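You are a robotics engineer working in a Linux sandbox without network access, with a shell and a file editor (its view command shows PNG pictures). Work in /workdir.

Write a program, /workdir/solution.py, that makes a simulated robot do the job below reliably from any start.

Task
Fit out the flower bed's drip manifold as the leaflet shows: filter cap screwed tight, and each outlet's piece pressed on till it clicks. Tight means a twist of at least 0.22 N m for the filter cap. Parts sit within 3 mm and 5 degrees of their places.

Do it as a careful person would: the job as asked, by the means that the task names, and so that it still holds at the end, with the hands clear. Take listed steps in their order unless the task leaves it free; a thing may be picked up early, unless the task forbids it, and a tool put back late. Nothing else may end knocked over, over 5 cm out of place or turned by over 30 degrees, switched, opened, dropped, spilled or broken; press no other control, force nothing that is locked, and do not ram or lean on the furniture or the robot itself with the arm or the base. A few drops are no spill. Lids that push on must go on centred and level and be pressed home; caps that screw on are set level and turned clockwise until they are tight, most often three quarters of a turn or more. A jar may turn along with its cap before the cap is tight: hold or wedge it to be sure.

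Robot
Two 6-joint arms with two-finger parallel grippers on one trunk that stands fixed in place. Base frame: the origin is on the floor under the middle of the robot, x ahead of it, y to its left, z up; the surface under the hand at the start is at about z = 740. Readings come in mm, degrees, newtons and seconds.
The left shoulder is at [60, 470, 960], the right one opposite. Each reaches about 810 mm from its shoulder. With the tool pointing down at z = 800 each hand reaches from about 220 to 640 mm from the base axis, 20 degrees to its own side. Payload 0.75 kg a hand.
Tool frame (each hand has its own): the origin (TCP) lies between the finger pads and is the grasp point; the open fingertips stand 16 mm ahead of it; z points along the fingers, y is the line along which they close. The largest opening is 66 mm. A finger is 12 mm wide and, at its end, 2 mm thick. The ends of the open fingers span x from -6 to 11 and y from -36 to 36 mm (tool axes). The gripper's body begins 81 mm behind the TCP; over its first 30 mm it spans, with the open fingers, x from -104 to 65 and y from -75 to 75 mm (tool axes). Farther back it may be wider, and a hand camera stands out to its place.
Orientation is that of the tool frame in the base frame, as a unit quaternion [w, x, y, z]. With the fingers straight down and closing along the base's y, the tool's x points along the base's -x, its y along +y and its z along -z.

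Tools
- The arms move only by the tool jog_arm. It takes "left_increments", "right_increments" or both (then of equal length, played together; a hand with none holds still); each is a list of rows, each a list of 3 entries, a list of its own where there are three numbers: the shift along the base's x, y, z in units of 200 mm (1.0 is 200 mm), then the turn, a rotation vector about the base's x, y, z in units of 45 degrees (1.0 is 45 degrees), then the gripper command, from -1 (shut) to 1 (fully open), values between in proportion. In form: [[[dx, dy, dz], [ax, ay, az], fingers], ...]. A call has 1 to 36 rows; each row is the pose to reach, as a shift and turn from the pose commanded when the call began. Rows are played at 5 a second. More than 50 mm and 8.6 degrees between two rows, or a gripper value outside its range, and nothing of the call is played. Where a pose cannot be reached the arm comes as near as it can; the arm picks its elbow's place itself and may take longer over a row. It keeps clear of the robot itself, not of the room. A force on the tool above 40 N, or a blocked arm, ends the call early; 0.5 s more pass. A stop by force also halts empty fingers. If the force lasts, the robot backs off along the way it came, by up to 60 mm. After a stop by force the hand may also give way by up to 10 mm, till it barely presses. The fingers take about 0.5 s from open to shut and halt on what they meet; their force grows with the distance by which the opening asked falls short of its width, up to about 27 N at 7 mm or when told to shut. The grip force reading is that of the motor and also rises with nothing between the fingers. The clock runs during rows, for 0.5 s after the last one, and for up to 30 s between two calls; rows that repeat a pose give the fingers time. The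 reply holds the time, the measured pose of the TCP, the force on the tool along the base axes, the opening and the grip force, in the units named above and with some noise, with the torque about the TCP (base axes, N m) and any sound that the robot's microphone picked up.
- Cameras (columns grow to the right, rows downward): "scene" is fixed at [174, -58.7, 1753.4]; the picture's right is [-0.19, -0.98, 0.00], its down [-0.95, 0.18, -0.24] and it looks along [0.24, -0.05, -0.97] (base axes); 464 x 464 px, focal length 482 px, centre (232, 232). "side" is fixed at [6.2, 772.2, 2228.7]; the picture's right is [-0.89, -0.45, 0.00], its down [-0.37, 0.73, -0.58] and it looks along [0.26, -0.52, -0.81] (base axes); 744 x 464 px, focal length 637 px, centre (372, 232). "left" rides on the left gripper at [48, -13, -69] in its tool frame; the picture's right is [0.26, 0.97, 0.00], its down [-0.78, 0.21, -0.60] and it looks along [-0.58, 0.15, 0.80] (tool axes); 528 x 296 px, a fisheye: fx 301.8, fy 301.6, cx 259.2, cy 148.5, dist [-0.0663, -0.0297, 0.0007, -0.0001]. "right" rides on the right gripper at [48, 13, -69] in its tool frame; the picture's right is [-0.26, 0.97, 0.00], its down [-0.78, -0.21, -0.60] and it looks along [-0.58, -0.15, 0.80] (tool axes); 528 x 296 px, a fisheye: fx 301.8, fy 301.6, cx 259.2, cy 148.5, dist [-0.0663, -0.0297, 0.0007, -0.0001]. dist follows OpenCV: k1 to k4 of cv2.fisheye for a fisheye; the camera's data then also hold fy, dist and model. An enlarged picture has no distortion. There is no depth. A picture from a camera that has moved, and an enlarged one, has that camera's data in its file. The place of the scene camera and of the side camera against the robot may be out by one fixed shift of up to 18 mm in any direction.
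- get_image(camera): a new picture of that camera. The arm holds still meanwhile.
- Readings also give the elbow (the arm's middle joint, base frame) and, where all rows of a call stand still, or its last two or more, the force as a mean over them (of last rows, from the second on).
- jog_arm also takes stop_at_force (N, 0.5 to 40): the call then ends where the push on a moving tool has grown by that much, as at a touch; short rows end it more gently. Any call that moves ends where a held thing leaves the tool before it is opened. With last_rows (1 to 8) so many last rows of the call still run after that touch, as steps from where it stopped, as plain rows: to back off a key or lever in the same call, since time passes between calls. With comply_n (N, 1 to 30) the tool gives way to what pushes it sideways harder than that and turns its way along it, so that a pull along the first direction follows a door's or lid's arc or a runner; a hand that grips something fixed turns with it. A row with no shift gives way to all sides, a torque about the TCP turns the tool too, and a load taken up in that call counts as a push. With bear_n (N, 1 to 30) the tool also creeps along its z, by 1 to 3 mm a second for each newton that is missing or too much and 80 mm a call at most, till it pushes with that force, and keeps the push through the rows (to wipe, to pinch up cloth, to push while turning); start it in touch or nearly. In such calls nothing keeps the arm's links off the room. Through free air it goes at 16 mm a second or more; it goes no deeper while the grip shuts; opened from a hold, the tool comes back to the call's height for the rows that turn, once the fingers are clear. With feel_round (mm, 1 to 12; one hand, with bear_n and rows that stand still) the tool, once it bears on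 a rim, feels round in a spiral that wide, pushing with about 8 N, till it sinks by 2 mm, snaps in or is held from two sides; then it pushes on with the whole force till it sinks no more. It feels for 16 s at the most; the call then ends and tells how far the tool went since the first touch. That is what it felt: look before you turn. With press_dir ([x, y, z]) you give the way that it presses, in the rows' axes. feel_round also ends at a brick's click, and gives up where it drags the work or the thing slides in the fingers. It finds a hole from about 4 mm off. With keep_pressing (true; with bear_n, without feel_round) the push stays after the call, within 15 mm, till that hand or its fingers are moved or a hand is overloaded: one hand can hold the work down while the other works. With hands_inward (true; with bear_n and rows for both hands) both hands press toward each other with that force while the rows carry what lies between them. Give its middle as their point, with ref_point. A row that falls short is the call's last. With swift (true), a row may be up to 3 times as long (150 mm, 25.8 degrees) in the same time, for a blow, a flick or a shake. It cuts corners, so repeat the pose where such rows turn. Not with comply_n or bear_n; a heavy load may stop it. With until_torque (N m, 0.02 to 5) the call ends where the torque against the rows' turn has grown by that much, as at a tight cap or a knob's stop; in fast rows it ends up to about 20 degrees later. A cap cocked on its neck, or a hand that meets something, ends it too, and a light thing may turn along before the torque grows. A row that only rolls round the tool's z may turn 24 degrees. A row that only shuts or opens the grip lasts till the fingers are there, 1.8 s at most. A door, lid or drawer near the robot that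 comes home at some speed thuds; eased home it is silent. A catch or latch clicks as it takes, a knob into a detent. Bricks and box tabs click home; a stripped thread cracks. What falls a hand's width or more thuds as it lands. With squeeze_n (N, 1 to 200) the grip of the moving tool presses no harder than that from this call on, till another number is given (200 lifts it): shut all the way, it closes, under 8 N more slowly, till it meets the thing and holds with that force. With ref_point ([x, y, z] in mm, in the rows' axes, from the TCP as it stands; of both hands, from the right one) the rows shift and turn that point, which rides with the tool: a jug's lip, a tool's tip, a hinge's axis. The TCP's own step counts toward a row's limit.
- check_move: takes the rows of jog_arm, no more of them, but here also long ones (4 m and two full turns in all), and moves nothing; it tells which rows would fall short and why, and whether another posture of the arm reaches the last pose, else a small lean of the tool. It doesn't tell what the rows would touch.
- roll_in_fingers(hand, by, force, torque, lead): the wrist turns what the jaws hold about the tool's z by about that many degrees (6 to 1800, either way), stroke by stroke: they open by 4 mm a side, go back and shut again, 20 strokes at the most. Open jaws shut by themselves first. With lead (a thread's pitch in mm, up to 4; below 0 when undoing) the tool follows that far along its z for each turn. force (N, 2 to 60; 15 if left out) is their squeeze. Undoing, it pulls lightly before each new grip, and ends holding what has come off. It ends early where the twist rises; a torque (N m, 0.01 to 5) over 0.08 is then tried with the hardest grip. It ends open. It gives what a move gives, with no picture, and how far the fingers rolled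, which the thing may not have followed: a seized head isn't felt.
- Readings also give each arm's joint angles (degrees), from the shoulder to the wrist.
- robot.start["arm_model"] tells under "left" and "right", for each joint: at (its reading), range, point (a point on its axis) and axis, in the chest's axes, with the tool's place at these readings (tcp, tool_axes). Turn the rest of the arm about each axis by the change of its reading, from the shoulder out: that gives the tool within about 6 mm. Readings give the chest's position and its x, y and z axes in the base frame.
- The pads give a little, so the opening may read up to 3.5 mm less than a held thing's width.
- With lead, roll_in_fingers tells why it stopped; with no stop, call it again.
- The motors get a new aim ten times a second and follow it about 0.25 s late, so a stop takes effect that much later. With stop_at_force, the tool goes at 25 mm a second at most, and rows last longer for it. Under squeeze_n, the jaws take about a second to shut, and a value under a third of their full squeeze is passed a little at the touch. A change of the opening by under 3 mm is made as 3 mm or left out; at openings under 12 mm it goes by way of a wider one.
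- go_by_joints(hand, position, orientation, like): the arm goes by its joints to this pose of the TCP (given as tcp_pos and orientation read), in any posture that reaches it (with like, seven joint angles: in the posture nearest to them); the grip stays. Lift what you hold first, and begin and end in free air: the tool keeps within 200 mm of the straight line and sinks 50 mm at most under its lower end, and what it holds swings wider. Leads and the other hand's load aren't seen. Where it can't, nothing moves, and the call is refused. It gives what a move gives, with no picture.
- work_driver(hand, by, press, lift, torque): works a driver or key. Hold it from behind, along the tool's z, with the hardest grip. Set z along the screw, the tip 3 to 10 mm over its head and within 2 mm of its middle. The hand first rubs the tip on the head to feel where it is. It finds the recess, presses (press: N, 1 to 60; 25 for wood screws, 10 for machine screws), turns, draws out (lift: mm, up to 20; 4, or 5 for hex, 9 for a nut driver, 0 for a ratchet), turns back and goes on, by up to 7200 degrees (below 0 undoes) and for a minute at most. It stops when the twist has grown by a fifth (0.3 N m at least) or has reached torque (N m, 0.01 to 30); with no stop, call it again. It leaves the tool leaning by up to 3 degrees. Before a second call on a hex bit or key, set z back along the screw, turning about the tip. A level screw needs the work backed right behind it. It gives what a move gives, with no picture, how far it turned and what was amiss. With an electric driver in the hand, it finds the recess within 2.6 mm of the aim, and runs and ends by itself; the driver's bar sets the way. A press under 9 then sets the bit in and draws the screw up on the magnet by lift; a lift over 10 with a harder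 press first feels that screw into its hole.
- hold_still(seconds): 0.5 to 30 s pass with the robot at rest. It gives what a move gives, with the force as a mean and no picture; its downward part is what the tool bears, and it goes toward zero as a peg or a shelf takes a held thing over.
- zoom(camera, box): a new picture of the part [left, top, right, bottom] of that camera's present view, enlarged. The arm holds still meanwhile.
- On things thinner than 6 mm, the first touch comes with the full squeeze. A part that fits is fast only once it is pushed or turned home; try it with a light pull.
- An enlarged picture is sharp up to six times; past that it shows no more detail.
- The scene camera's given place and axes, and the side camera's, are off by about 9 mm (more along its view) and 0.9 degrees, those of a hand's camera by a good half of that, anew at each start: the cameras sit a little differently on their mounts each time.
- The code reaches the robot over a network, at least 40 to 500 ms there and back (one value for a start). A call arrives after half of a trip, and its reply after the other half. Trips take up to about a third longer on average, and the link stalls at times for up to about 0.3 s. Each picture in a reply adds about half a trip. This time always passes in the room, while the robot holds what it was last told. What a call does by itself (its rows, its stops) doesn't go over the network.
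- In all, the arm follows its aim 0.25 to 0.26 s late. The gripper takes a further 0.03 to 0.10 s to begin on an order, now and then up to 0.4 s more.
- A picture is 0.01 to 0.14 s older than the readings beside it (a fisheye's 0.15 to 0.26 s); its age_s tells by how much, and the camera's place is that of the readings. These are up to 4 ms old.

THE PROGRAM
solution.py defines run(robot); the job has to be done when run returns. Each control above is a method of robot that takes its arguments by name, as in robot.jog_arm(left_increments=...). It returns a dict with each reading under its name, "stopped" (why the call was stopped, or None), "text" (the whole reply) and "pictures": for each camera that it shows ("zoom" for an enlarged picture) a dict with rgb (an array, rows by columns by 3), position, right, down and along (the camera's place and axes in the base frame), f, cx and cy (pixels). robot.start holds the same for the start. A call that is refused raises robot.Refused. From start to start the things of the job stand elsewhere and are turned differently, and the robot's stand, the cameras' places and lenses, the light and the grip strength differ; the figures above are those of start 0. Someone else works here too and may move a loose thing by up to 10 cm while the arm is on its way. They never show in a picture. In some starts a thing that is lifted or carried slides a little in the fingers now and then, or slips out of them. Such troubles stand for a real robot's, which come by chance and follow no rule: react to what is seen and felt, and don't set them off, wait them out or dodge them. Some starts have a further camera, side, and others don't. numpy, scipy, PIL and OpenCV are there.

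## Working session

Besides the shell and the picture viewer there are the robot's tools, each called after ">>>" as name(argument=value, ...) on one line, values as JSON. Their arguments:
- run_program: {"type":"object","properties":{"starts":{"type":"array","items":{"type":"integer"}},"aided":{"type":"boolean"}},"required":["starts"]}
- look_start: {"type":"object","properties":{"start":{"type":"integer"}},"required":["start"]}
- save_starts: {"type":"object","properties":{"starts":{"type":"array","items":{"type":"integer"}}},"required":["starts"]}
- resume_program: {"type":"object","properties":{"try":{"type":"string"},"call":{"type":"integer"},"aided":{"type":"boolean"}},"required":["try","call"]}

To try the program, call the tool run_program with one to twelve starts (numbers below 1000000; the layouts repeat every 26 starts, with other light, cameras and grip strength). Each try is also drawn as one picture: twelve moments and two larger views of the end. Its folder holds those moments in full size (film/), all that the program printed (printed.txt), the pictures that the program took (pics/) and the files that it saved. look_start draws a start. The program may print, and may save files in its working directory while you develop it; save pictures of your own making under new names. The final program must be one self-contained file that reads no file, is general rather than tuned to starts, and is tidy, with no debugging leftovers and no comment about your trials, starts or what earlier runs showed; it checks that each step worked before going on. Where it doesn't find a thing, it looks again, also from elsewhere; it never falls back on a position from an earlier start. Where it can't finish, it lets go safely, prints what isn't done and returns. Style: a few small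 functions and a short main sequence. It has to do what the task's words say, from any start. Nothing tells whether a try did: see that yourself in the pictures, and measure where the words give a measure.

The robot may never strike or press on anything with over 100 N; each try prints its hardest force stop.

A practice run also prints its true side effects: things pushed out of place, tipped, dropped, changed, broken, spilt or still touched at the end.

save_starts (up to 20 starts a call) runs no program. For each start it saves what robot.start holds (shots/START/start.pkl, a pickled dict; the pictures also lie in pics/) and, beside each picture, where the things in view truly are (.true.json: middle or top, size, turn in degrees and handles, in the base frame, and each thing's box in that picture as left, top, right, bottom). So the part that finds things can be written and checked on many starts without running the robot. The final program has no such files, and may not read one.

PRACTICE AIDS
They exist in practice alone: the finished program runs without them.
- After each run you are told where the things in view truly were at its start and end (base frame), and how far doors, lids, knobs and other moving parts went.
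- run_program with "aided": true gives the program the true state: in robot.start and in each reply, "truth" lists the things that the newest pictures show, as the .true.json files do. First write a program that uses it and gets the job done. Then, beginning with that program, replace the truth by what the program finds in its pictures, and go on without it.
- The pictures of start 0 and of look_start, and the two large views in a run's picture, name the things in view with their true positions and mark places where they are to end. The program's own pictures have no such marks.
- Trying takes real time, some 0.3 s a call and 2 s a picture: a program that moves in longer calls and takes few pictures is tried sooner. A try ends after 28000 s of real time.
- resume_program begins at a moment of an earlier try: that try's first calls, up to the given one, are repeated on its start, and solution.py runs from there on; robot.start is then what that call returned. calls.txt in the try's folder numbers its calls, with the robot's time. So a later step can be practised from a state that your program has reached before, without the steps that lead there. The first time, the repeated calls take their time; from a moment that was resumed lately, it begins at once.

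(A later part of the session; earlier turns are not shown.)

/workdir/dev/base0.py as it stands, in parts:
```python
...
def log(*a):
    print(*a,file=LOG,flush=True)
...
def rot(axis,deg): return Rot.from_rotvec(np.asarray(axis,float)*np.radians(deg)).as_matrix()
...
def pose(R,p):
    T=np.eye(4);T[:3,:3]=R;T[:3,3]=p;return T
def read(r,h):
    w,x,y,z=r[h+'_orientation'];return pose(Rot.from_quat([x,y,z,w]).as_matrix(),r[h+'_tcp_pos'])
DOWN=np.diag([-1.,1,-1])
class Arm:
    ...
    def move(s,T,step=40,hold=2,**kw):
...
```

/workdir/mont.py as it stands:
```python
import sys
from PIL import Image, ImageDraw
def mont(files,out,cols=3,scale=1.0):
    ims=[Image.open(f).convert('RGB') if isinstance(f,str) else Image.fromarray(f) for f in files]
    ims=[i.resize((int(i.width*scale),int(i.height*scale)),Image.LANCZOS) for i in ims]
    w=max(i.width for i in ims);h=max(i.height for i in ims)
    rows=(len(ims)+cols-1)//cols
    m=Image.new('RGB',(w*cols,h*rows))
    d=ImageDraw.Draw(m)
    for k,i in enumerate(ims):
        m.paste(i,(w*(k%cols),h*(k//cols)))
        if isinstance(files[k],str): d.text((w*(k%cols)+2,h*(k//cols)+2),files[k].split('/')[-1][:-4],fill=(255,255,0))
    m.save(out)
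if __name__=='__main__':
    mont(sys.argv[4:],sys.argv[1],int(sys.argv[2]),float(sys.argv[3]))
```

```bash
cd /workdir; d=$(ls -d runs/* | tail -1); ls $d $d/pics | grep -v json | tr '\n' ' '; cut -c1-230 $d/log.txt | grep -v '^pics' ; grep '^pics' $d/log.txt | head -2
```

```text
runs/004_start5: calls.txt film film.png log.txt pics printed.txt solution.py  runs/004_start5/pics: 000_left.png 000_right.png 000_scene.png 000_side.png 002_right.png 003_zoom.png 006_right.png 007_zoom.png 009_right.png 010_zoom.png 013_right.png 014_zoom.png 016_right.png 017_zoom.png 019_zoom.png 021_right.png 022_zoom.png 027_left.png 028_zoom.png 030_left.png 031_zoom.png 034_left.png 035_zoom.png 039_left.png 040_zoom.png 041_zoom.png 044_left.png 045_zoom.png 047_scene.png 048_zoom.png right t=2.6 real 1.2 cmd [ 370.5 -123.3  823.6] err [-3.9 -1.1  6. ] [ 0.76  0.7  -0.8 ] F [-8.6, -9.0, 2.0] [47.5, 44.6, 0.0, 67.9, 2.1, 87.5, 2.6] None
time: 2.6
left_tcp_pos: [370.4, 194.2, 1029.2]
left_orientation: [-0.003, 0.0, 1.0, 0.004]
left_wrist_force: [5.7, -5.7, 4.0]
left_mean force: [5.41, -4.58, 4.26]
left_moment: [0.19, 0.31, -0.01]
left_width: 66.1
left_gripper_force: 0.1
left_joint angles: [41.6, 11.4, 0.0, 81.1, 0.0, 88.1, 41.5]
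left_elbow: [147.8, 392.1, 1241.8]
right_tcp_pos: [366.6, -124.4, 829.6]
right_orientation: [-0.164, -0.372, 0.912, -0.057]
right_wrist_force: [-8.6, -9.0, 2.0]
right_mean force: [-6.2, -5.88, 2.38]
right_moment: [0.16, -0.04, -0.11]
right_width: 66.1
right_gripper_force: 0.1
right_joint angles: [47.5, 44.6, 0.0, 67.9, 2.1, 87.5, 2.6]
right_elbow: [231.0, -282.9, 1132.0]
right joints allow a turn about the tool's z of: [170.0, -170.0]
chest position: [-0.1, -0.1, 960.0]
chest axes: [[1.0, 0.0, 0.0], [0.0, 1.0, 0.0], [0.0, 0.0, 1.0]] ['stopped', 'text', 'time', 'left_tcp_pos', 'left_orientation', 'left_wrist_force', 'left_mean force', 'left_moment', 'left_width', 'left_gripper_force', 'left_joint 
taken ['stopped', 'text', 'taken', 'truth', 'pictures']
right t=6.4 real 1.1 cmd [ 453.86 -215.55  822.6 ] err [-4.56 -0.85  5.8 ] [ 0.88  0.48 -0.41] F [-17.3, -11.2, 0.8] [32.3, 45.2, 0.0, 66.9, 1.9, 87.8, 2.1] None
right t=10.2 real 1.1 cmd [ 455.8  -150.21  814.44] err [ -6.1   -2.39 -10.64] [-0.35  2.03  0.28] F [12.9, 11.1, -6.6] [40.1, 31.8, 0.0, 97.5, -4.3, 32.8, 13.2] None
right t=13.3 real 0.9 cmd [ 492.78 -139.51  819.34] err [-7.38 -1.69  0.16] [0.52 1.4  0.63] F [-6.0, -3.1, 2.5] [36.5, 31.7, 0.0, 97.5, 8.3, 21.9, -10.7] None
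right t=17.4 real 1.3 cmd [409.98  -7.02 806.98] err [ 0.12 -6.78  3.52] [ 0.2  -0.13  0.8 ] F [-6.2, -14.8, 2.8] [64.0, 45.3, 0.0, 78.3, -50.3, 48.2, 95.2] None
right t=22.5 real 1.6 cmd [450.24 -48.38 853.91] err [-3.64 -1.92  2.89] [ 0.64  1.06 -0.05] F [-19.8, -19.1, -1.2] [46.9, 52.5, 0.0, 44.9, 1.3, 82.9, -3.3] None
right t=27.8 real 1.7 cmd [ 300. -450. 1000.] err [1.3 2.6 3.4] [ 1.26  0.34 -0.11] F [11.0, 2.3, 1.9] [4.4, -20.8, 0.0, 122.1, 1.2, 79.0, 4.2] None
left t=30.6 real 1.2 cmd [321.34 309.22 821.03] err [-2.44 -1.82  8.37] [-0.75 -0.15 -0.02] F [2.0, -2.3, 6.4] [31.7, 7.9, 0.0, 129.3, 0.9, 42.4, 0.9] None
left t=34.2 real 1.1 cmd [399.07 417.62 838.83] err [-5.17  0.68  0.37] [-0.58  0.97 -0.14] F [13.0, -2.6, -4.2] [7.9, 3.5, 0.0, 136.0, 3.9, 21.6, -5.6] None
left t=37.6 real 1.0 cmd [471.28 425.64 847.83] err [-4.18 -1.24  3.67] [-0.85  0.42 -0.07] F [-13.2, -2.0, 0.4] [1.4, 13.1, 0.0, 118.7, 19.5, 32.4, -43.6] None
left t=41.6 real 1.3 cmd [400. 250. 900.] err [-3.   3.3  3.2] [-0.34 -0.34  0.11] F [-11.6, 7.3, -2.1] [32.7, 14.0, 0.0, 102.5, 0.1, 63.1, 32.7] None
left t=44.2 real 1.3 cmd [381.36 190.43 834.74] err [ 1.24 -0.73  7.16] [-0.86 -0.71 -0.31] F [3.2, -1.9, 5.4] [55.2, 18.0, 0.0, 123.2, -71.4, 33.7, 115.3] None
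left t=49.5 real 1.8 cmd [472.1  203.92 897.72] err [-0.7   0.18  1.48] [-0.08  0.22  0.49] F [-28.6, 16.9, -3.7] [32.3, 52.7, 0.0, 40.0, 1.5, 112.4, 2.9] None
left t=53.8 real 1.6 cmd [ 300.  450. 1000.] err [ 2.5 -0.4  5.4] [-0.46  0.23  0.  ] F [12.5, -1.9, 1.7] [4.4, -20.7, 0.0, 121.5, 0.6, 79.5, 4.2] None
left t=57.0 real 0.9 cmd [ 301.  450. 1000.] err [ 0.8 -0.4  5.2] [-0.46  0.34  0.  ] F [9.6, -2.0, 2.0] [4.3, -20.7, 0.0, 121.6, 0.6, 79.5, 4.2] None
left t=58.5 real 0.8 cmd [ 302.  450. 1000.] err [-0.4 -0.3  5. ] [-0.46  0.34  0.  ] F [6.9, -2.0, 3.3] [4.3, -20.8, 0.0, 121.7, 0.6, 79.5, 4.2] None
left t=60.1 real 0.7 cmd [ 303.  450. 1000.] err [-1.5  0.   4.9] [-0.46  0.34  0.  ] F [0.7, -1.3, -0.5] [4.2, -20.8, 0.0, 121.7, 0.6, 79.5, 4.1] None
left t=61.6 real 0.8 cmd [ 304.  450. 1000.] err [-2.1  0.8  4.9] [-0.46  0.34  0.  ] F [-2.7, -1.0, -1.7] [4.1, -20.8, 0.0, 121.7, 0.6, 79.5, 4.0] None
left t=63.3 real 0.7 cmd [ 305.  450. 1000.] err [-2.9  0.8  5.1] [-0.57  0.34  0.11] F [-5.1, 0.0, -2.1] [4.1, -20.8, 0.0, 121.7, 0.6, 79.5, 4.0] None
left t=64.9 real 0.7 cmd [ 306.  450. 1000.] err [-3.4  1.2  5.5] [-0.57  0.23  0.11] F [-6.0, -0.4, -2.4] [3.9, -20.8, 0.0, 121.6, 0.6, 79.4, 3.8] None
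left t=66.5 real 0.7 cmd [ 306.  451. 1000.] err [-3.1  0.7  5.6] [-0.57  0.23  0.11] F [-4.7, -1.2, 0.6] [3.8, -20.8, 0.0, 121.6, 0.6, 79.3, 3.7] None
left t=68.1 real 0.9 cmd [ 306.  452. 1000.] err [-2.8  0.3  5.6] [-0.57  0.11  0.11] F [-5.2, -1.3, -1.0] [3.7, -20.7, 0.0, 121.6, 0.6, 79.3, 3.6] None
left t=69.6 real 0.8 cmd [ 306.  453. 1000.] err [-2.5 -0.2  5.7] [-0.57  0.11  0.11] F [-5.8, -1.1, -2.0] [3.6, -20.7, 0.0, 121.5, 0.6, 79.3, 3.5] None
left t=71.3 real 0.8 cmd [ 306.  454. 1000.] err [-2.6 -0.3  6. ] [-0.57  0.    0.11] F [-2.1, -0.5, -0.8] [3.3, -20.7, 0.0, 121.5, 0.6, 79.3, 3.2] None
left t=72.8 real 0.7 cmd [ 306.  455. 1000.] err [-2.2 -0.1  5.9] [-0.57  0.    0.  ] F [-1.3, -1.3, 2.8] [3.1, -20.7, 0.0, 121.5, 0.6, 79.3, 2.9] None
left t=74.4 real 0.8 cmd [ 306.  456. 1000.] err [-1.9  0.1  6.1] [-0.57  0.    0.  ] F [-4.5, -0.5, 1.1] [2.8, -20.7, 0.0, 121.5, 0.6, 79.3, 2.6] None
left t=76.0 real 0.7 cmd [ 306.  457. 1000.] err [-2.   0.3  6.1] [-0.57  0.    0.  ] F [-2.0, -1.1, 1.9] [2.5, -20.7, 0.0, 121.5, 0.6, 79.2, 2.4] None
left t=77.5 real 0.7 cmd [ 306.  458. 1000.] err [-1.9 -0.7  6. ] [-0.57  0.    0.  ] F [-1.8, -0.3, 2.4] [2.5, -20.7, 0.0, 121.5, 0.6, 79.2, 2.4] None
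left t=79.1 real 0.7 cmd [ 306.  457. 1000.] err [-1.9  0.4  6. ] [-0.57  0.    0.  ] F [-2.9, -0.5, 2.0] [2.5, -20.7, 0.0, 121.5, 0.6, 79.2, 2.4] None
left t=80.7 real 0.8 cmd [ 306.  456. 1000.] err [-1.8  1.3  6. ] [-0.57  0.    0.  ] F [-4.3, 1.5, -1.4] [2.5, -20.7, 0.0, 121.5, 0.6, 79.2, 2.4] None
left t=82.3 real 0.7 cmd [ 306.  455. 1000.] err [-1.6  1.6  6. ] [-0.57  0.   -0.11] F [-4.5, 2.2, -1.5] [2.7, -20.7, 0.0, 121.4, 0.6, 79.2, 2.4] None
left t=83.9 real 0.8 cmd [ 306.  454. 1000.] err [-1.4  1.6  6.1] [-0.57 -0.11 -0.11] F [-5.0, 2.2, -1.7] [2.8, -20.6, 0.0, 121.4, 0.6, 79.2, 2.6] None
left t=85.8 real 0.8 cmd [ 306.  453. 1000.] err [-1.2  1.9  6.3] [-0.57 -0.11 -0.11] F [-7.0, 1.8, -3.2] [3.0, -20.6, 0.0, 121.3, 0.6, 79.2, 2.8] None
left t=87.4 real 0.9 cmd [ 306.  452. 1000.] err [-1.1  2.1  5.9] [-0.57  0.    0.  ] F [-7.1, 1.5, -1.2] [3.2, -20.5, 0.0, 121.3, 0.6, 79.2, 3.0] None
left t=89.0 real 0.7 cmd [ 306.  451. 1000.] err [-0.9  2.3  6. ] [-0.57  0.    0.  ] F [-4.0, 0.6, 0.8] [3.4, -20.5, 0.0, 121.3, 0.7, 79.2, 3.2] None
left t=90.6 real 0.7 cmd [ 306.  450. 1000.] err [-1.   2.4  5.8] [-0.57  0.    0.  ] F [-0.2, 1.1, 1.5] [3.6, -20.5, 0.0, 121.3, 0.7, 79.2, 3.5] None
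left t=92.2 real 0.7 cmd [306. 450. 999.] err [-0.6  1.6  6.9] [-0.69 -0.11  0.  ] F [1.4, 1.1, 5.7] [3.8, -20.5, 0.0, 121.3, 0.7, 79.0, 3.7] None
left t=93.7 real 0.8 cmd [306. 450. 998.] err [0.  0.6 6.9] [-0.69 -0.34  0.  ] F [4.8, 0.7, 6.1] [4.0, -20.5, 0.0, 121.5, 0.7, 78.7, 3.8] None
left t=95.3 real 0.7 cmd [306. 450. 997.] err [-0.7  0.   6.7] [-0.69 -0.34  0.  ] F [4.6, 0.5, 6.6] [4.2, -20.5, 0.0, 121.7, 0.7, 78.5, 4.0] None
left t=97.0 real 0.7 cmd [306. 450. 996.] err [-0.3 -0.1  7.3] [-0.69 -0.46  0.  ] F [3.2, 0.9, 7.2] [4.2, -20.4, 0.0, 121.8, 0.6, 78.2, 4.0] None
left t=98.6 real 0.7 cmd [306. 450. 995.] err [-0.9 -0.2  6.9] [-0.57 -0.34  0.  ] F [4.8, -0.5, 6.4] [4.2, -20.4, 0.0, 122.0, 0.6, 78.1, 4.0] None
left t=100.2 real 0.8 cmd [306. 450. 994.] err [-1.3  0.1  6.6] [-0.57 -0.23  0.  ] F [4.5, 0.3, 6.1] [4.2, -20.4, 0.0, 122.3, 0.6, 77.9, 4.0] None
left t=101.9 real 0.8 cmd [306. 450. 993.] err [-1.3  0.1  7.2] [-0.57 -0.34  0.  ] F [3.3, -0.3, 5.2] [4.2, -20.4, 0.0, 122.3, 0.6, 77.8, 4.0] None
left t=103.5 real 0.7 cmd [306. 450. 992.] err [-0.6  0.   7.8] [-0.57 -0.46  0.  ] F [3.9, 0.2, 6.6] [4.2, -20.4, 0.0, 122.4, 0.6, 77.5, 4.0] None
left t=105.2 real 0.8 cmd [306. 450. 993.] err [-0.8  0.1  6.5] [-0.57 -0.34  0.  ] F [2.0, 0.2, 2.4] [4.2, -20.4, 0.0, 122.5, 0.6, 77.5, 4.0] None
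left t=106.9 real 0.8 cmd [306. 450. 994.] err [-0.9  0.1  5.4] [-0.57 -0.34  0.  ] F [-1.9, 0.2, -1.7] [4.2, -20.4, 0.0, 122.5, 0.6, 77.5, 4.0] None
left t=108.5 real 0.7 cmd [306. 450. 995.] err [-1.4  0.   4.5] [-0.57 -0.23  0.  ] F [-3.1, 0.2, -4.4] [4.2, -20.4, 0.0, 122.5, 0.6, 77.7, 4.0] None
left t=110.2 real 0.8 cmd [306. 450. 996.] err [-1.3  0.   3.8] [-0.57 -0.23  0.  ] F [-5.3, -1.8, -5.7] [4.2, -20.4, 0.0, 122.4, 0.6, 77.8, 4.0] None
left t=111.8 real 0.7 cmd [306. 450. 997.] err [-1.9  0.   3. ] [-0.57  0.    0.  ] F [-7.1, 1.6, -6.3] [4.2, -20.4, 0.0, 122.4, 0.6, 78.0, 4.0] None
left t=113.4 real 0.8 cmd [306. 450. 998.] err [-1.9 -0.2  2.4] [-0.57  0.    0.  ] F [-5.1, 0.8, -5.5] [4.3, -20.4, 0.0, 122.3, 0.6, 78.1, 4.0] None
left t=115.0 real 0.7 cmd [306. 450. 999.] err [-2.5  0.   1.8] [-0.57  0.23 -0.11] F [-4.6, -0.7, -8.1] [4.3, -20.4, 0.0, 122.2, 0.6, 78.4, 4.0] None
left t=116.6 real 0.7 cmd [ 306.  450. 1000.] err [-2.5 -0.1  2.1] [-0.57  0.23  0.  ] F [-4.5, 0.4, -6.5] [4.2, -20.4, 0.0, 122.0, 0.6, 78.6, 4.0] None
pics 1.536391019821167 2.48 times; it has an f, cx and cy of its own {'position': array([ 343.8, -130.5,  910.4]), 'right': array([-0.5 ,  0.86, -0.07]), 'down': array([0.82, 0.5 , 0.29]), 'along': array([ 0.29,  0.09, -0.95]), 'f': 749.0, 'cx': 249.9, 'cy': 265.2, 'age_s': 0.165, 'rgb': (528, 528, 3)}
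pics 1.5673868656158447 2.48 times; it has an f, cx and cy of its own {'position': array([ 425.7, -216.5,  909.1]), 'right': array([-0.27,  0.96, -0.07]), 'down': array([0.91, 0.28, 0.29]), 'along': array([ 0.3 ,  0.02, -0.95]), 'f': 749.0, 'cx': 249.9, 'cy': 265.2, 'age_s': 0.171, 'rgb': (528, 528, 3)}
```

```bash
cd /workdir; d=runs/004_start5; python3 mont.py v/a.png 4 0.8 $(ls $d/pics/*zoom*.png | head -12); python3 mont.py v/b.png 3 1 $(ls $d/pics/0*{right,left}.png | grep -v 000_ | sort)
```

```text
(no output)
```

View /workdir/v/a.png

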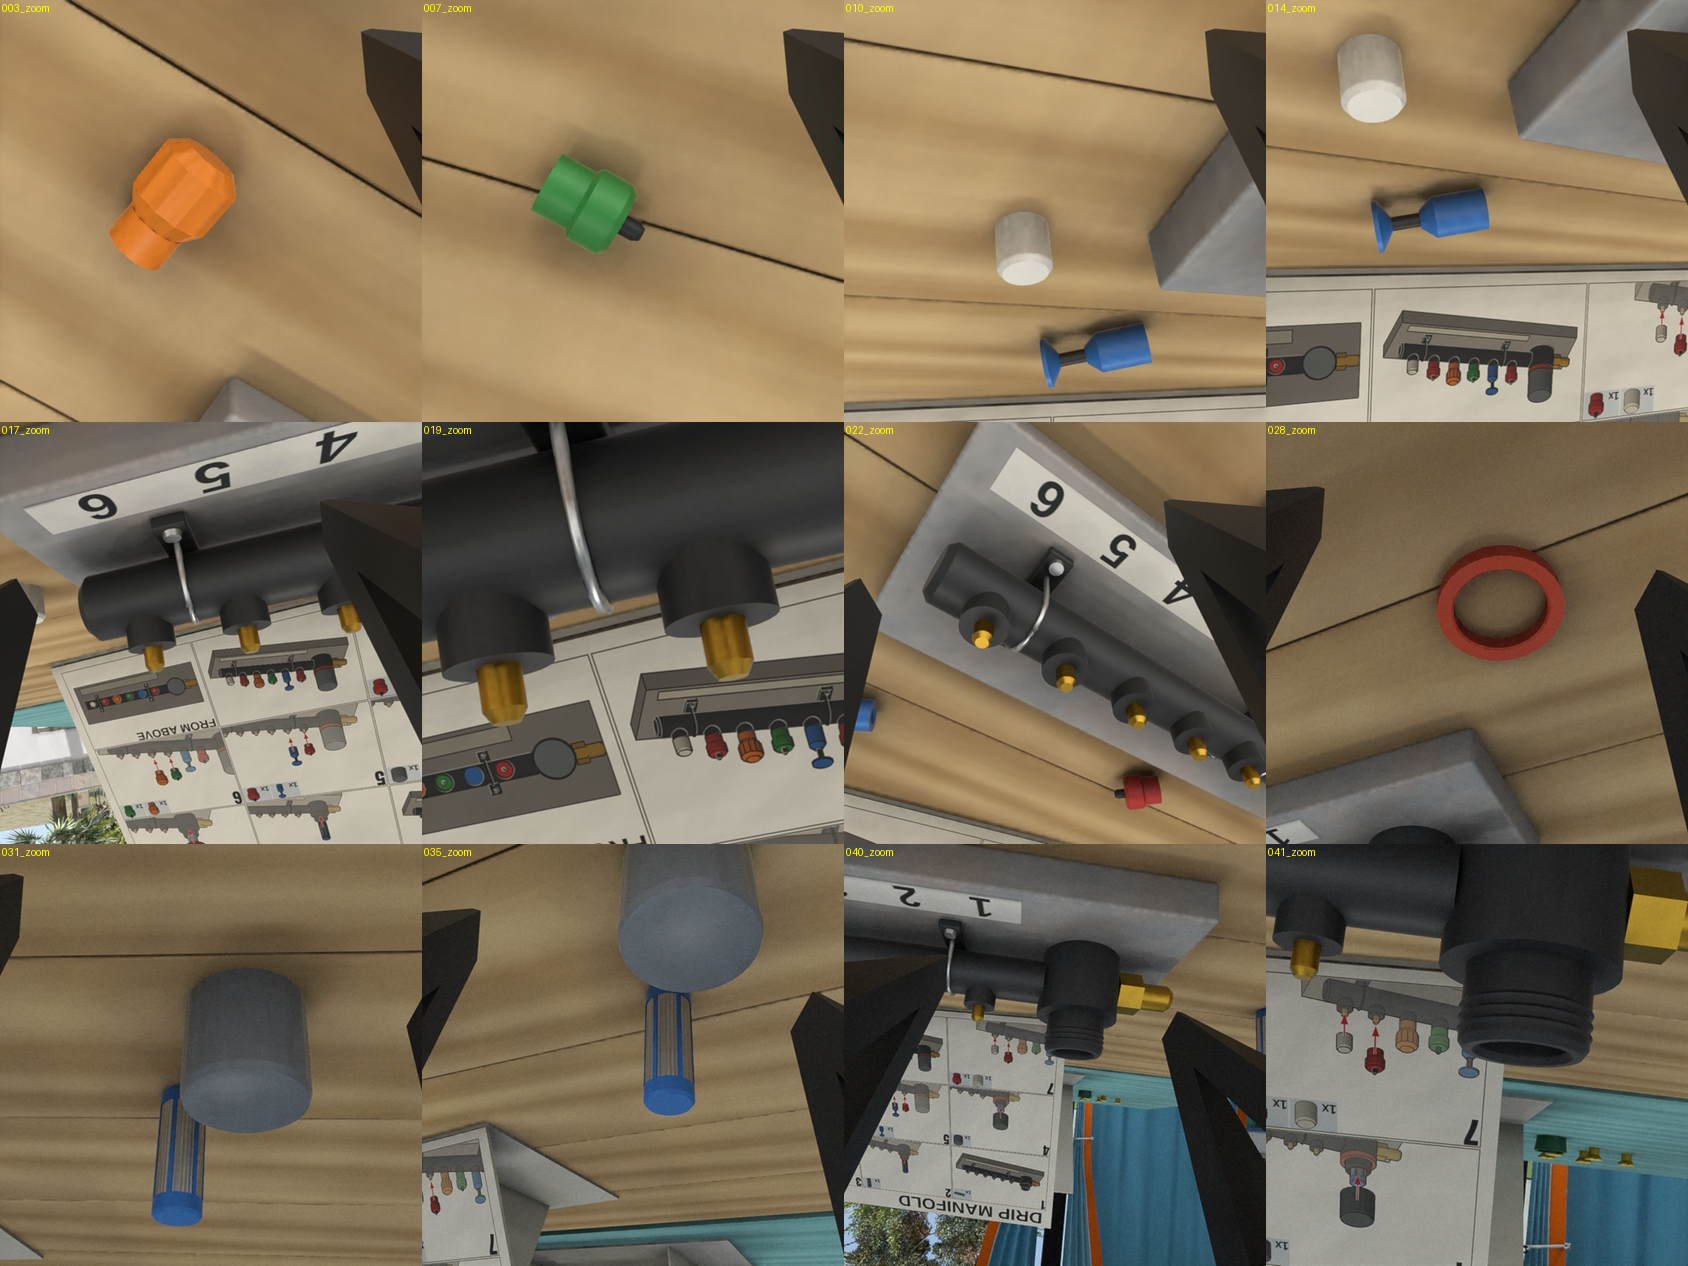

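View /workdir/v/b.png

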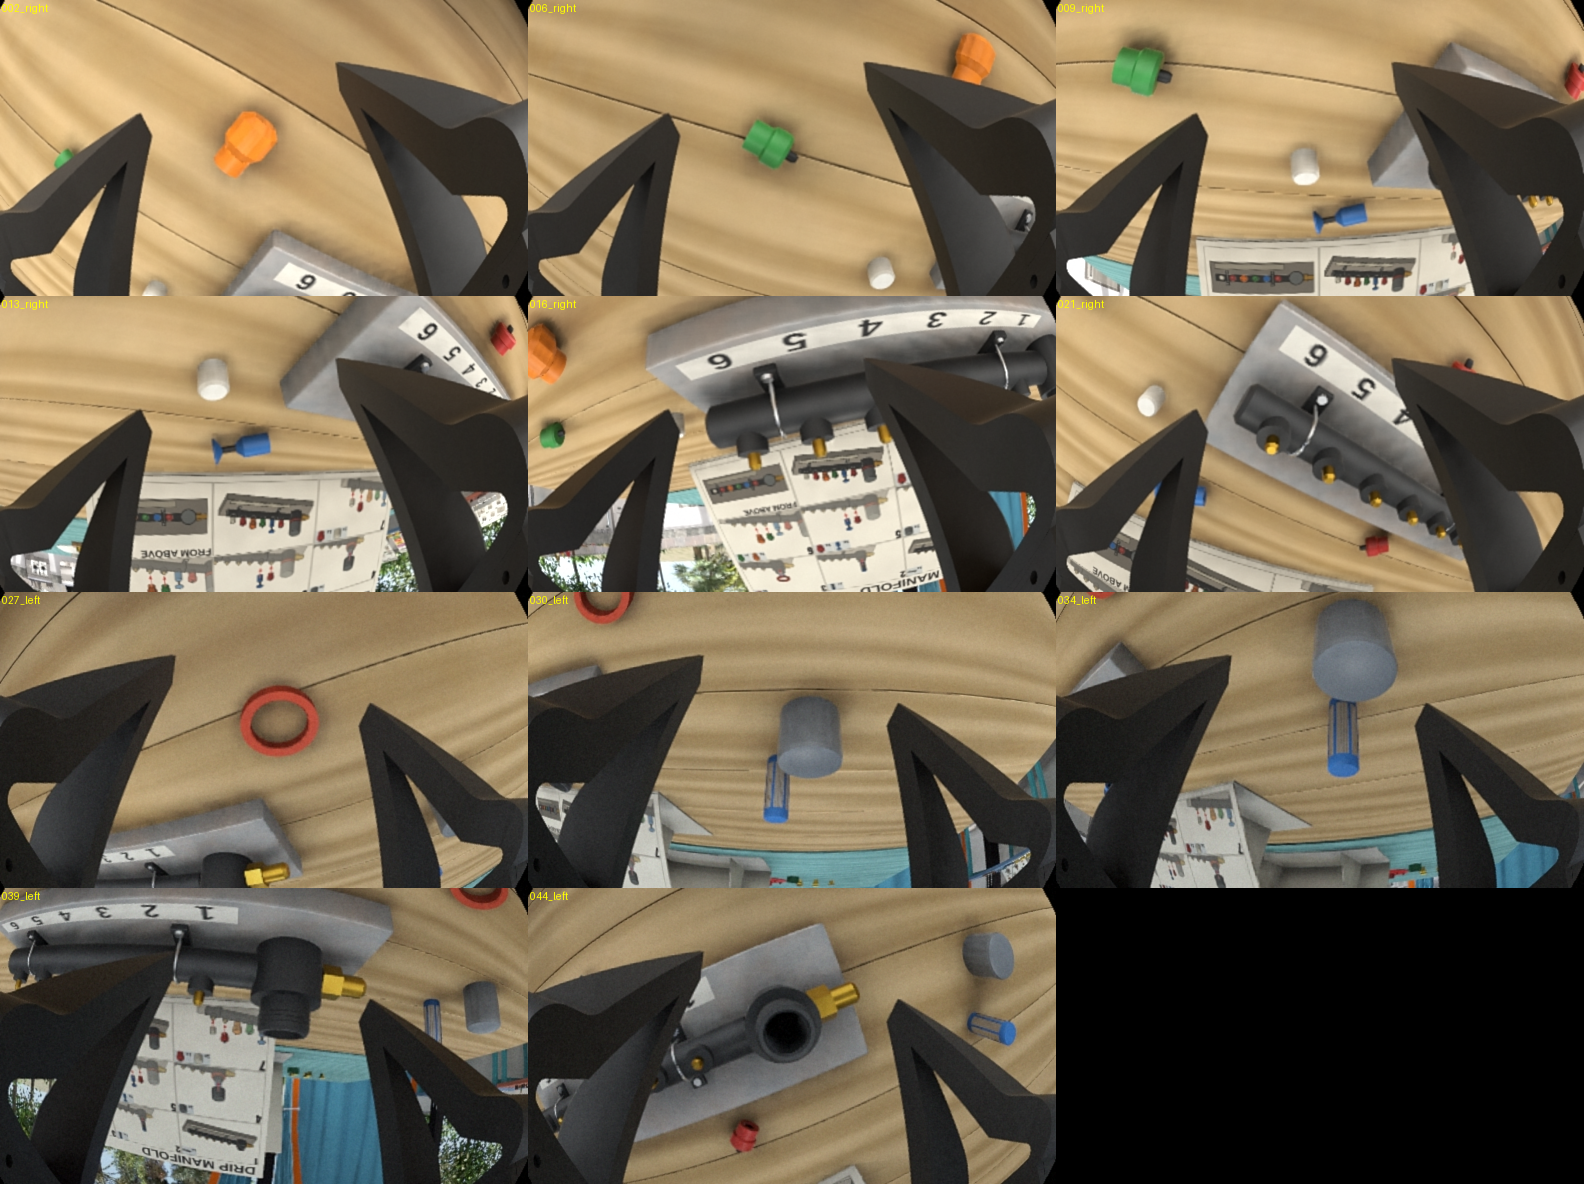

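```bash
cd /workdir
cat dev/base0.py > solution.py; cat >> solution.py <<'E'
def run(robot):
    L=Arm(robot,'left');R=Arm(robot,'right')
    sc=robot.start['pictures']['scene']
    def zs(p,half):
        d=np.array(p)-sc['position'];z=d@sc['along'];u=sc['cx']+sc['f']*(d@sc['right'])/z;v=sc['cy']+sc['f']*(d@sc['down'])/z;h=half*sc['f']/z
        return robot.zoom(camera='scene',box=[int(u-h),int(v-h),int(u+h),int(v+h)])
    def zz(h,box):
        k=robot.zoom(camera=h,box=box);log(box,k['text'],{a:(b if a!='rgb' else b.shape) for a,b in k['pictures']['zoom'].items() if a in('rgb','f','cx','cy')})
    L.move(pose(DOWN,[300,500,900]))
    R.move(pose(DOWN,[400,-400,900]))
    for h in (R,L):
        for g in (1,0.3,-0.33,-1):
            h.g=g;r=h.move(h.cmd,hold=4);log('width',r[h.h+'_width'],r[h.h+'_gripper_force'])
            robot.get_image(camera=h.h);zz(h.h,[0,0,528,296])
    zz('right',[116,0,412,296]);zz('right',[60,0,460,100]);zz('right',[0,0,100,100]);zz('right',[160,0,360,20])
    R.g=1
    out=[]
    for roll in (0,90):
        T=pose(rot(X,roll)@rot(Y,-90)@DOWN,[700,-300,900])
        T=pose(rot(Z,40)@T[:3,:3],T[:3,3])
        r=R.move(T);out.append(read(r,'right'))
        zs(T[:3,3]-T[:3,2]*90,150);zs(T[:3,3]-T[:3,2]*45,88)
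    pickle.dump(out,open('poses.pkl','wb'))
    R.move(pose(DOWN,[350,-450,950]))
    zs([491,93,770],180);zs([491,10,770],95);zs([491,176,770],95)
E
cat > dev/cam.py <<'E'
import numpy as np, cv2, json
from PIL import Image
def loadpic(f):
    f=f[:-4] if f.endswith('.png') else f
    p=json.load(open(f+'.json'));p={k:(np.array(v) if isinstance(v,list) else v) for k,v in p.items()};p['rgb']=np.array(Image.open(f+'.png').convert('RGB'));return p
E
```

```text
(no output)
```

>>> run_program(starts=[5], aided=true)

```text
start 5: the program crashed; ended at 42 s after 32 calls; force stops 0; side effects: none; picture: runs/005_start5/film.png
truly, at the start (base frame, mm): drip manifold middle [491.0, 93.0, 781.0], turned -90.0 degrees; filter screen middle [576.0, 389.0, 771.0], turned 135.0 degrees; sealing ring middle [375.0, 295.0, 744.0], turned 129.0 degrees; filter cap middle [510.0, 419.0, 762.0], turned -100.0 degrees; dripper middle [581.0, 131.0, 751.0], turned 134.0 degrees; sprayer middle [622.0, -64.0, 750.0], turned 39.0 degrees; dripper middle [476.0, -216.0, 751.0], turned -104.0 degrees; bubbler middle [392.0, -118.0, 752.0], turned -8.0 degrees; dripper middle [401.0, 56.0, 751.0], turned 18.0 degrees; stopper middle [545.0, -119.0, 749.0], turned 128.0 degrees
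truly, at the end (base frame, mm): drip manifold middle [491.0, 93.0, 781.0], turned -90.0 degrees; filter screen middle [576.0, 389.0, 771.0], turned 135.0 degrees; sealing ring middle [375.0, 295.0, 744.0], turned 129.0 degrees; filter cap middle [510.0, 419.0, 762.0], turned -100.0 degrees; dripper middle [581.0, 131.0, 751.0], turned 134.0 degrees; sprayer middle [622.0, -64.0, 750.0], turned 39.0 degrees; dripper middle [476.0, -216.0, 751.0], turned -104.0 degrees; bubbler middle [392.0, -118.0, 752.0], turned -8.0 degrees; dripper middle [401.0, 56.0, 751.0], turned 18.0 degrees; stopper middle [545.0, -119.0, 749.0], turned 128.0 degrees; manifold leaflet middle [788.0, 20.0, 873.0], turned -82.0 degrees
Traceback (most recent call last):
  File "solution.py", line 47, in run
    zs(T[:3,3]-T[:3,2]*90,150);zs(T[:3,3]-T[:3,2]*45,88)
    ~~^^^^^^^^^^^^^^^^^^^^^^^^
  File "solution.py", line 31, in zs
    return robot.zoom(camera='scene',box=[int(u-h),int(v-h),int(u+h),int(v+h)])
           ~~~~~~~~~~^^^^^^^^^^^^^^^^^^^^^^^^^^^^^^^^^^^^^^^^^^^^^^^^^^^^^^^^^^
Refused: 537 is not a number from 0 to 464
```

```bash
cd /workdir; d=$(ls -d runs/* | tail -1); ls $d/pics | grep -v json | tr '\n' ' '; cut -c1-200 $d/log.txt | grep -v '^left' | sed -n '2,4p;19,40p';  python3 mont.py v/a.png 4 0.75 $(ls $d/pics/*zoom*.png | sed -n '1,4p;9,12p')
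```

```text
000_left.png 000_right.png 000_scene.png 000_side.png 005_right.png 006_zoom.png 009_right.png 010_zoom.png 012_right.png 013_zoom.png 016_right.png 017_zoom.png 019_left.png 020_zoom.png 023_left.png 024_zoom.png 026_left.png 027_zoom.png 030_left.png 031_zoom.png 032_zoom.png 033_zoom.png 034_zoom.png 035_zoom.png right t=8.2 real 0.9 cmd [ 400. -400.  900.] err [-3.4  3.8 -1.1] [ 0.57  1.26 -0.23] F [10.3, 1.9, -1.4] [11.8, 6.0, 0.0, 114.7, 1.0, 60.4, 11.5] None
width 66.1 0.0
[0, 0, 528, 296] 0.41 times; it has an f, cx and cy of its own {'f': 123.1, 'cx': 263.8, 'cy': 263.8, 'rgb': (528, 528, 3)}
[0, 0, 528, 296] 0.41 times; it has an f, cx and cy of its own {'f': 123.1, 'cx': 263.8, 'cy': 263.8, 'rgb': (528, 528, 3)}
width 0.0 25.7
[0, 0, 528, 296] 0.41 times; it has an f, cx and cy of its own {'f': 123.1, 'cx': 263.8, 'cy': 263.8, 'rgb': (528, 528, 3)}
[116, 0, 412, 296] 1.38 times; it has an f, cx and cy of its own {'f': 417.1, 'cx': 252.6, 'cy': 264.9, 'rgb': (528, 528, 3)}
[60, 0, 460, 100] 0.89 times; it has an f, cx and cy of its own {'f': 267.4, 'cx': 261.9, 'cy': 383.9, 'rgb': (528, 528, 3)}
[0, 0, 100, 100] 0.89 times; it has an f, cx and cy of its own {'f': 269.4, 'cx': 577.6, 'cy': 577.6, 'rgb': (528, 528, 3)}
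[160, 0, 360, 20] 2.24 times; it has an f, cx and cy of its own {'f': 675.1, 'cx': 261.4, 'cy': 615.7, 'rgb': (528, 528, 3)}
right t=41.4 real 1.8 cmd [ 700. -300.  900.] err [-4.3  1.3 -1.1] [-0.01  1.2   1.15] F [-13.5, -0.8, 6.9] [4.7, 50.0, 0.0, 83.1, 132.1, 53.3, -146.5] None
```

View /workdir/v/a.png

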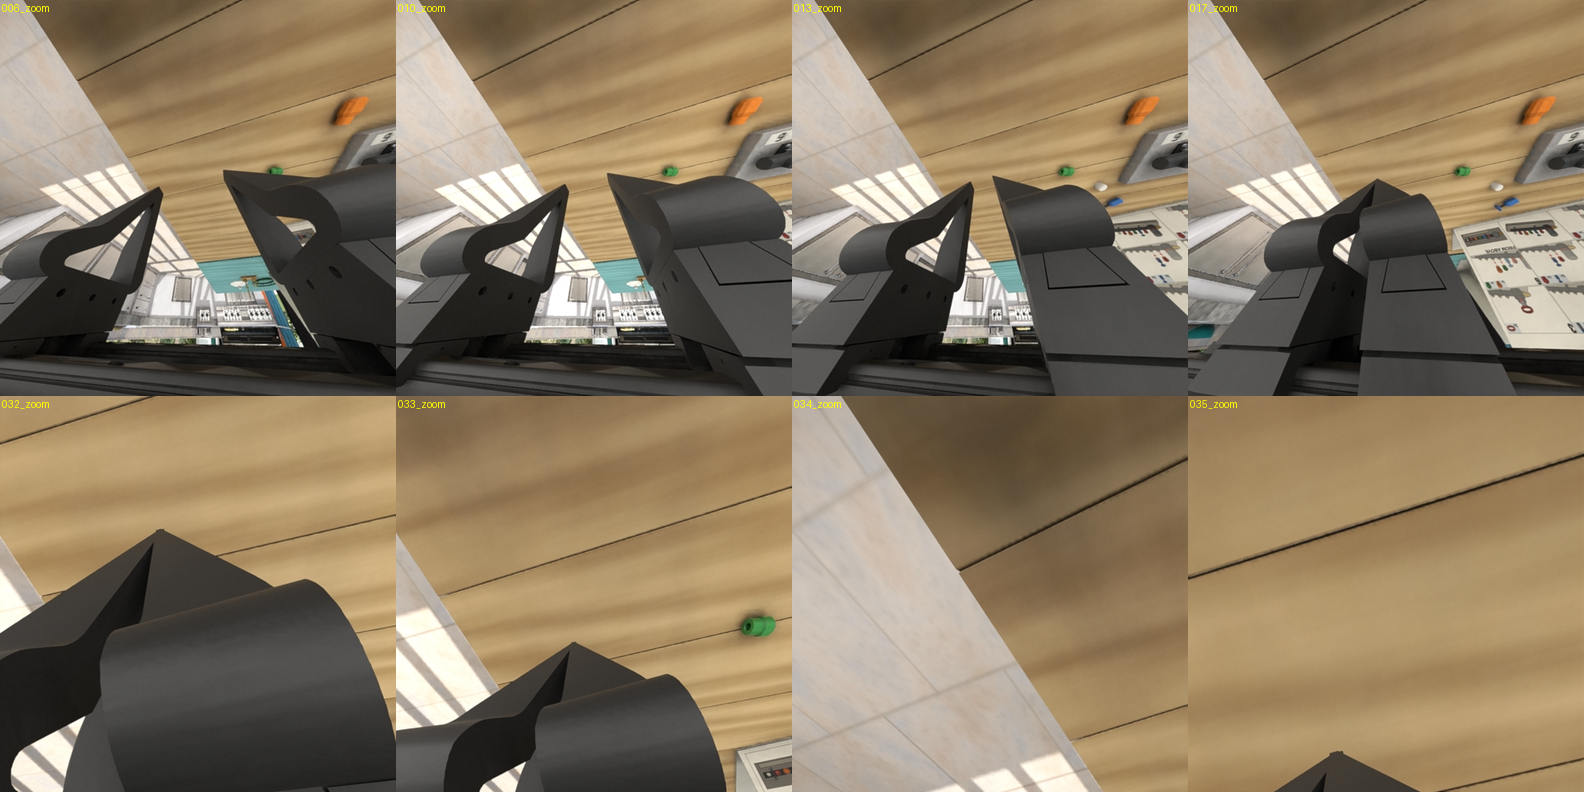

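```bash
cd /workdir; cat dev/base0.py > solution.py; cat >> solution.py <<'E'
def run(robot):
    L=Arm(robot,'left');R=Arm(robot,'right')
    def zs(p,half,cam='scene'):
        sc=robot.start['pictures'][cam];H,W=sc['rgb'].shape[:2]
        d=np.array(p)-sc['position'];z=d@sc['along'];u=sc['cx']+sc['f']*(d@sc['right'])/z;v=sc['cy']+sc['f']*(d@sc['down'])/z;h=half*sc['f']/z
        return robot.zoom(camera=cam,box=[max(0,int(u-h)),max(0,int(v-h)),min(W,int(u+h)),min(H,int(v+h))])
    L.move(pose(DOWN,[300,500,900]))
    R.move(pose(DOWN,[350,-450,950]))
    zs([491,93,770],180);zs([491,10,770],95);zs([491,176,770],95);zs([491,93,770],170,'side')
    out=[]
    for roll in (0,90):
        T=pose(rot(X,roll)@rot(Y,-90)@DOWN,[500,120,980])
        T=pose(rot(Z,60)@T[:3,:3],T[:3,3])
        r=R.move(T);out.append(read(r,'right'))
        zs(T[:3,3]-T[:3,2]*90,150);zs(T[:3,3]-T[:3,2]*45,75);zs(T[:3,3]-T[:3,2]*70,130,'side')
    pickle.dump(out,open('poses.pkl','wb'))
    rec=[]
    for A,azs in ((R,(20,50,80)),(L,(-10,-40,-70))):
        for az in azs:
            for tilt,y in ((10,-10),(50,0),(50,60),(30,60)):
                if A is L: y=230-y
                T=pose(rot(Z,az)@rot(Y,-tilt)@DOWN,[485,y,850 if A is R else 870])
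                r=A.move(T)
                k=robot.zoom(camera=A.h,box=[60,0,460,100])
                rec.append((A.h,r,k['pictures']['zoom']))
        A.move(pose(DOWN,[350,-400 if A is R else 400,950]))
    pickle.dump(rec,open('rec.pkl','wb'))
E
```

```text
(no output)
```

>>> run_program(starts=[5], aided=true)

```text
start 5: the program ran to its end; ended at 103 s after 64 calls; force stops 0; side effects: none; picture: runs/006_start5/film.png
truly, at the start (base frame, mm): drip manifold middle [491.0, 93.0, 781.0], turned -90.0 degrees; filter screen middle [576.0, 389.0, 771.0], turned 135.0 degrees; sealing ring middle [375.0, 295.0, 744.0], turned 129.0 degrees; filter cap middle [510.0, 419.0, 762.0], turned -100.0 degrees; dripper middle [581.0, 131.0, 751.0], turned 134.0 degrees; sprayer middle [622.0, -64.0, 750.0], turned 39.0 degrees; dripper middle [476.0, -216.0, 751.0], turned -104.0 degrees; bubbler middle [392.0, -118.0, 752.0], turned -8.0 degrees; dripper middle [401.0, 56.0, 751.0], turned 18.0 degrees; stopper middle [545.0, -119.0, 749.0], turned 128.0 degrees
truly, at the end (base frame, mm): drip manifold middle [491.0, 93.0, 781.0], turned -90.0 degrees; filter screen middle [576.0, 389.0, 771.0], turned 135.0 degrees; sealing ring middle [375.0, 295.0, 744.0], turned 129.0 degrees; filter cap middle [510.0, 419.0, 762.0], turned -100.0 degrees; dripper middle [581.0, 131.0, 751.0], turned 134.0 degrees; sprayer middle [622.0, -64.0, 750.0], turned 39.0 degrees; dripper middle [476.0, -216.0, 751.0], turned -104.0 degrees; bubbler middle [392.0, -118.0, 752.0], turned -8.0 degrees; dripper middle [401.0, 56.0, 751.0], turned 18.0 degrees; stopper middle [545.0, -119.0, 749.0], turned 128.0 degrees
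```

```bash
cd /workdir; d=$(ls -d runs/* | tail -1); python3 mont.py v/a.png 3 1.2 $(ls $d/pics/*zoom*.png | sed -n '1,3p;5,10p')
```

```text
(no output)
```

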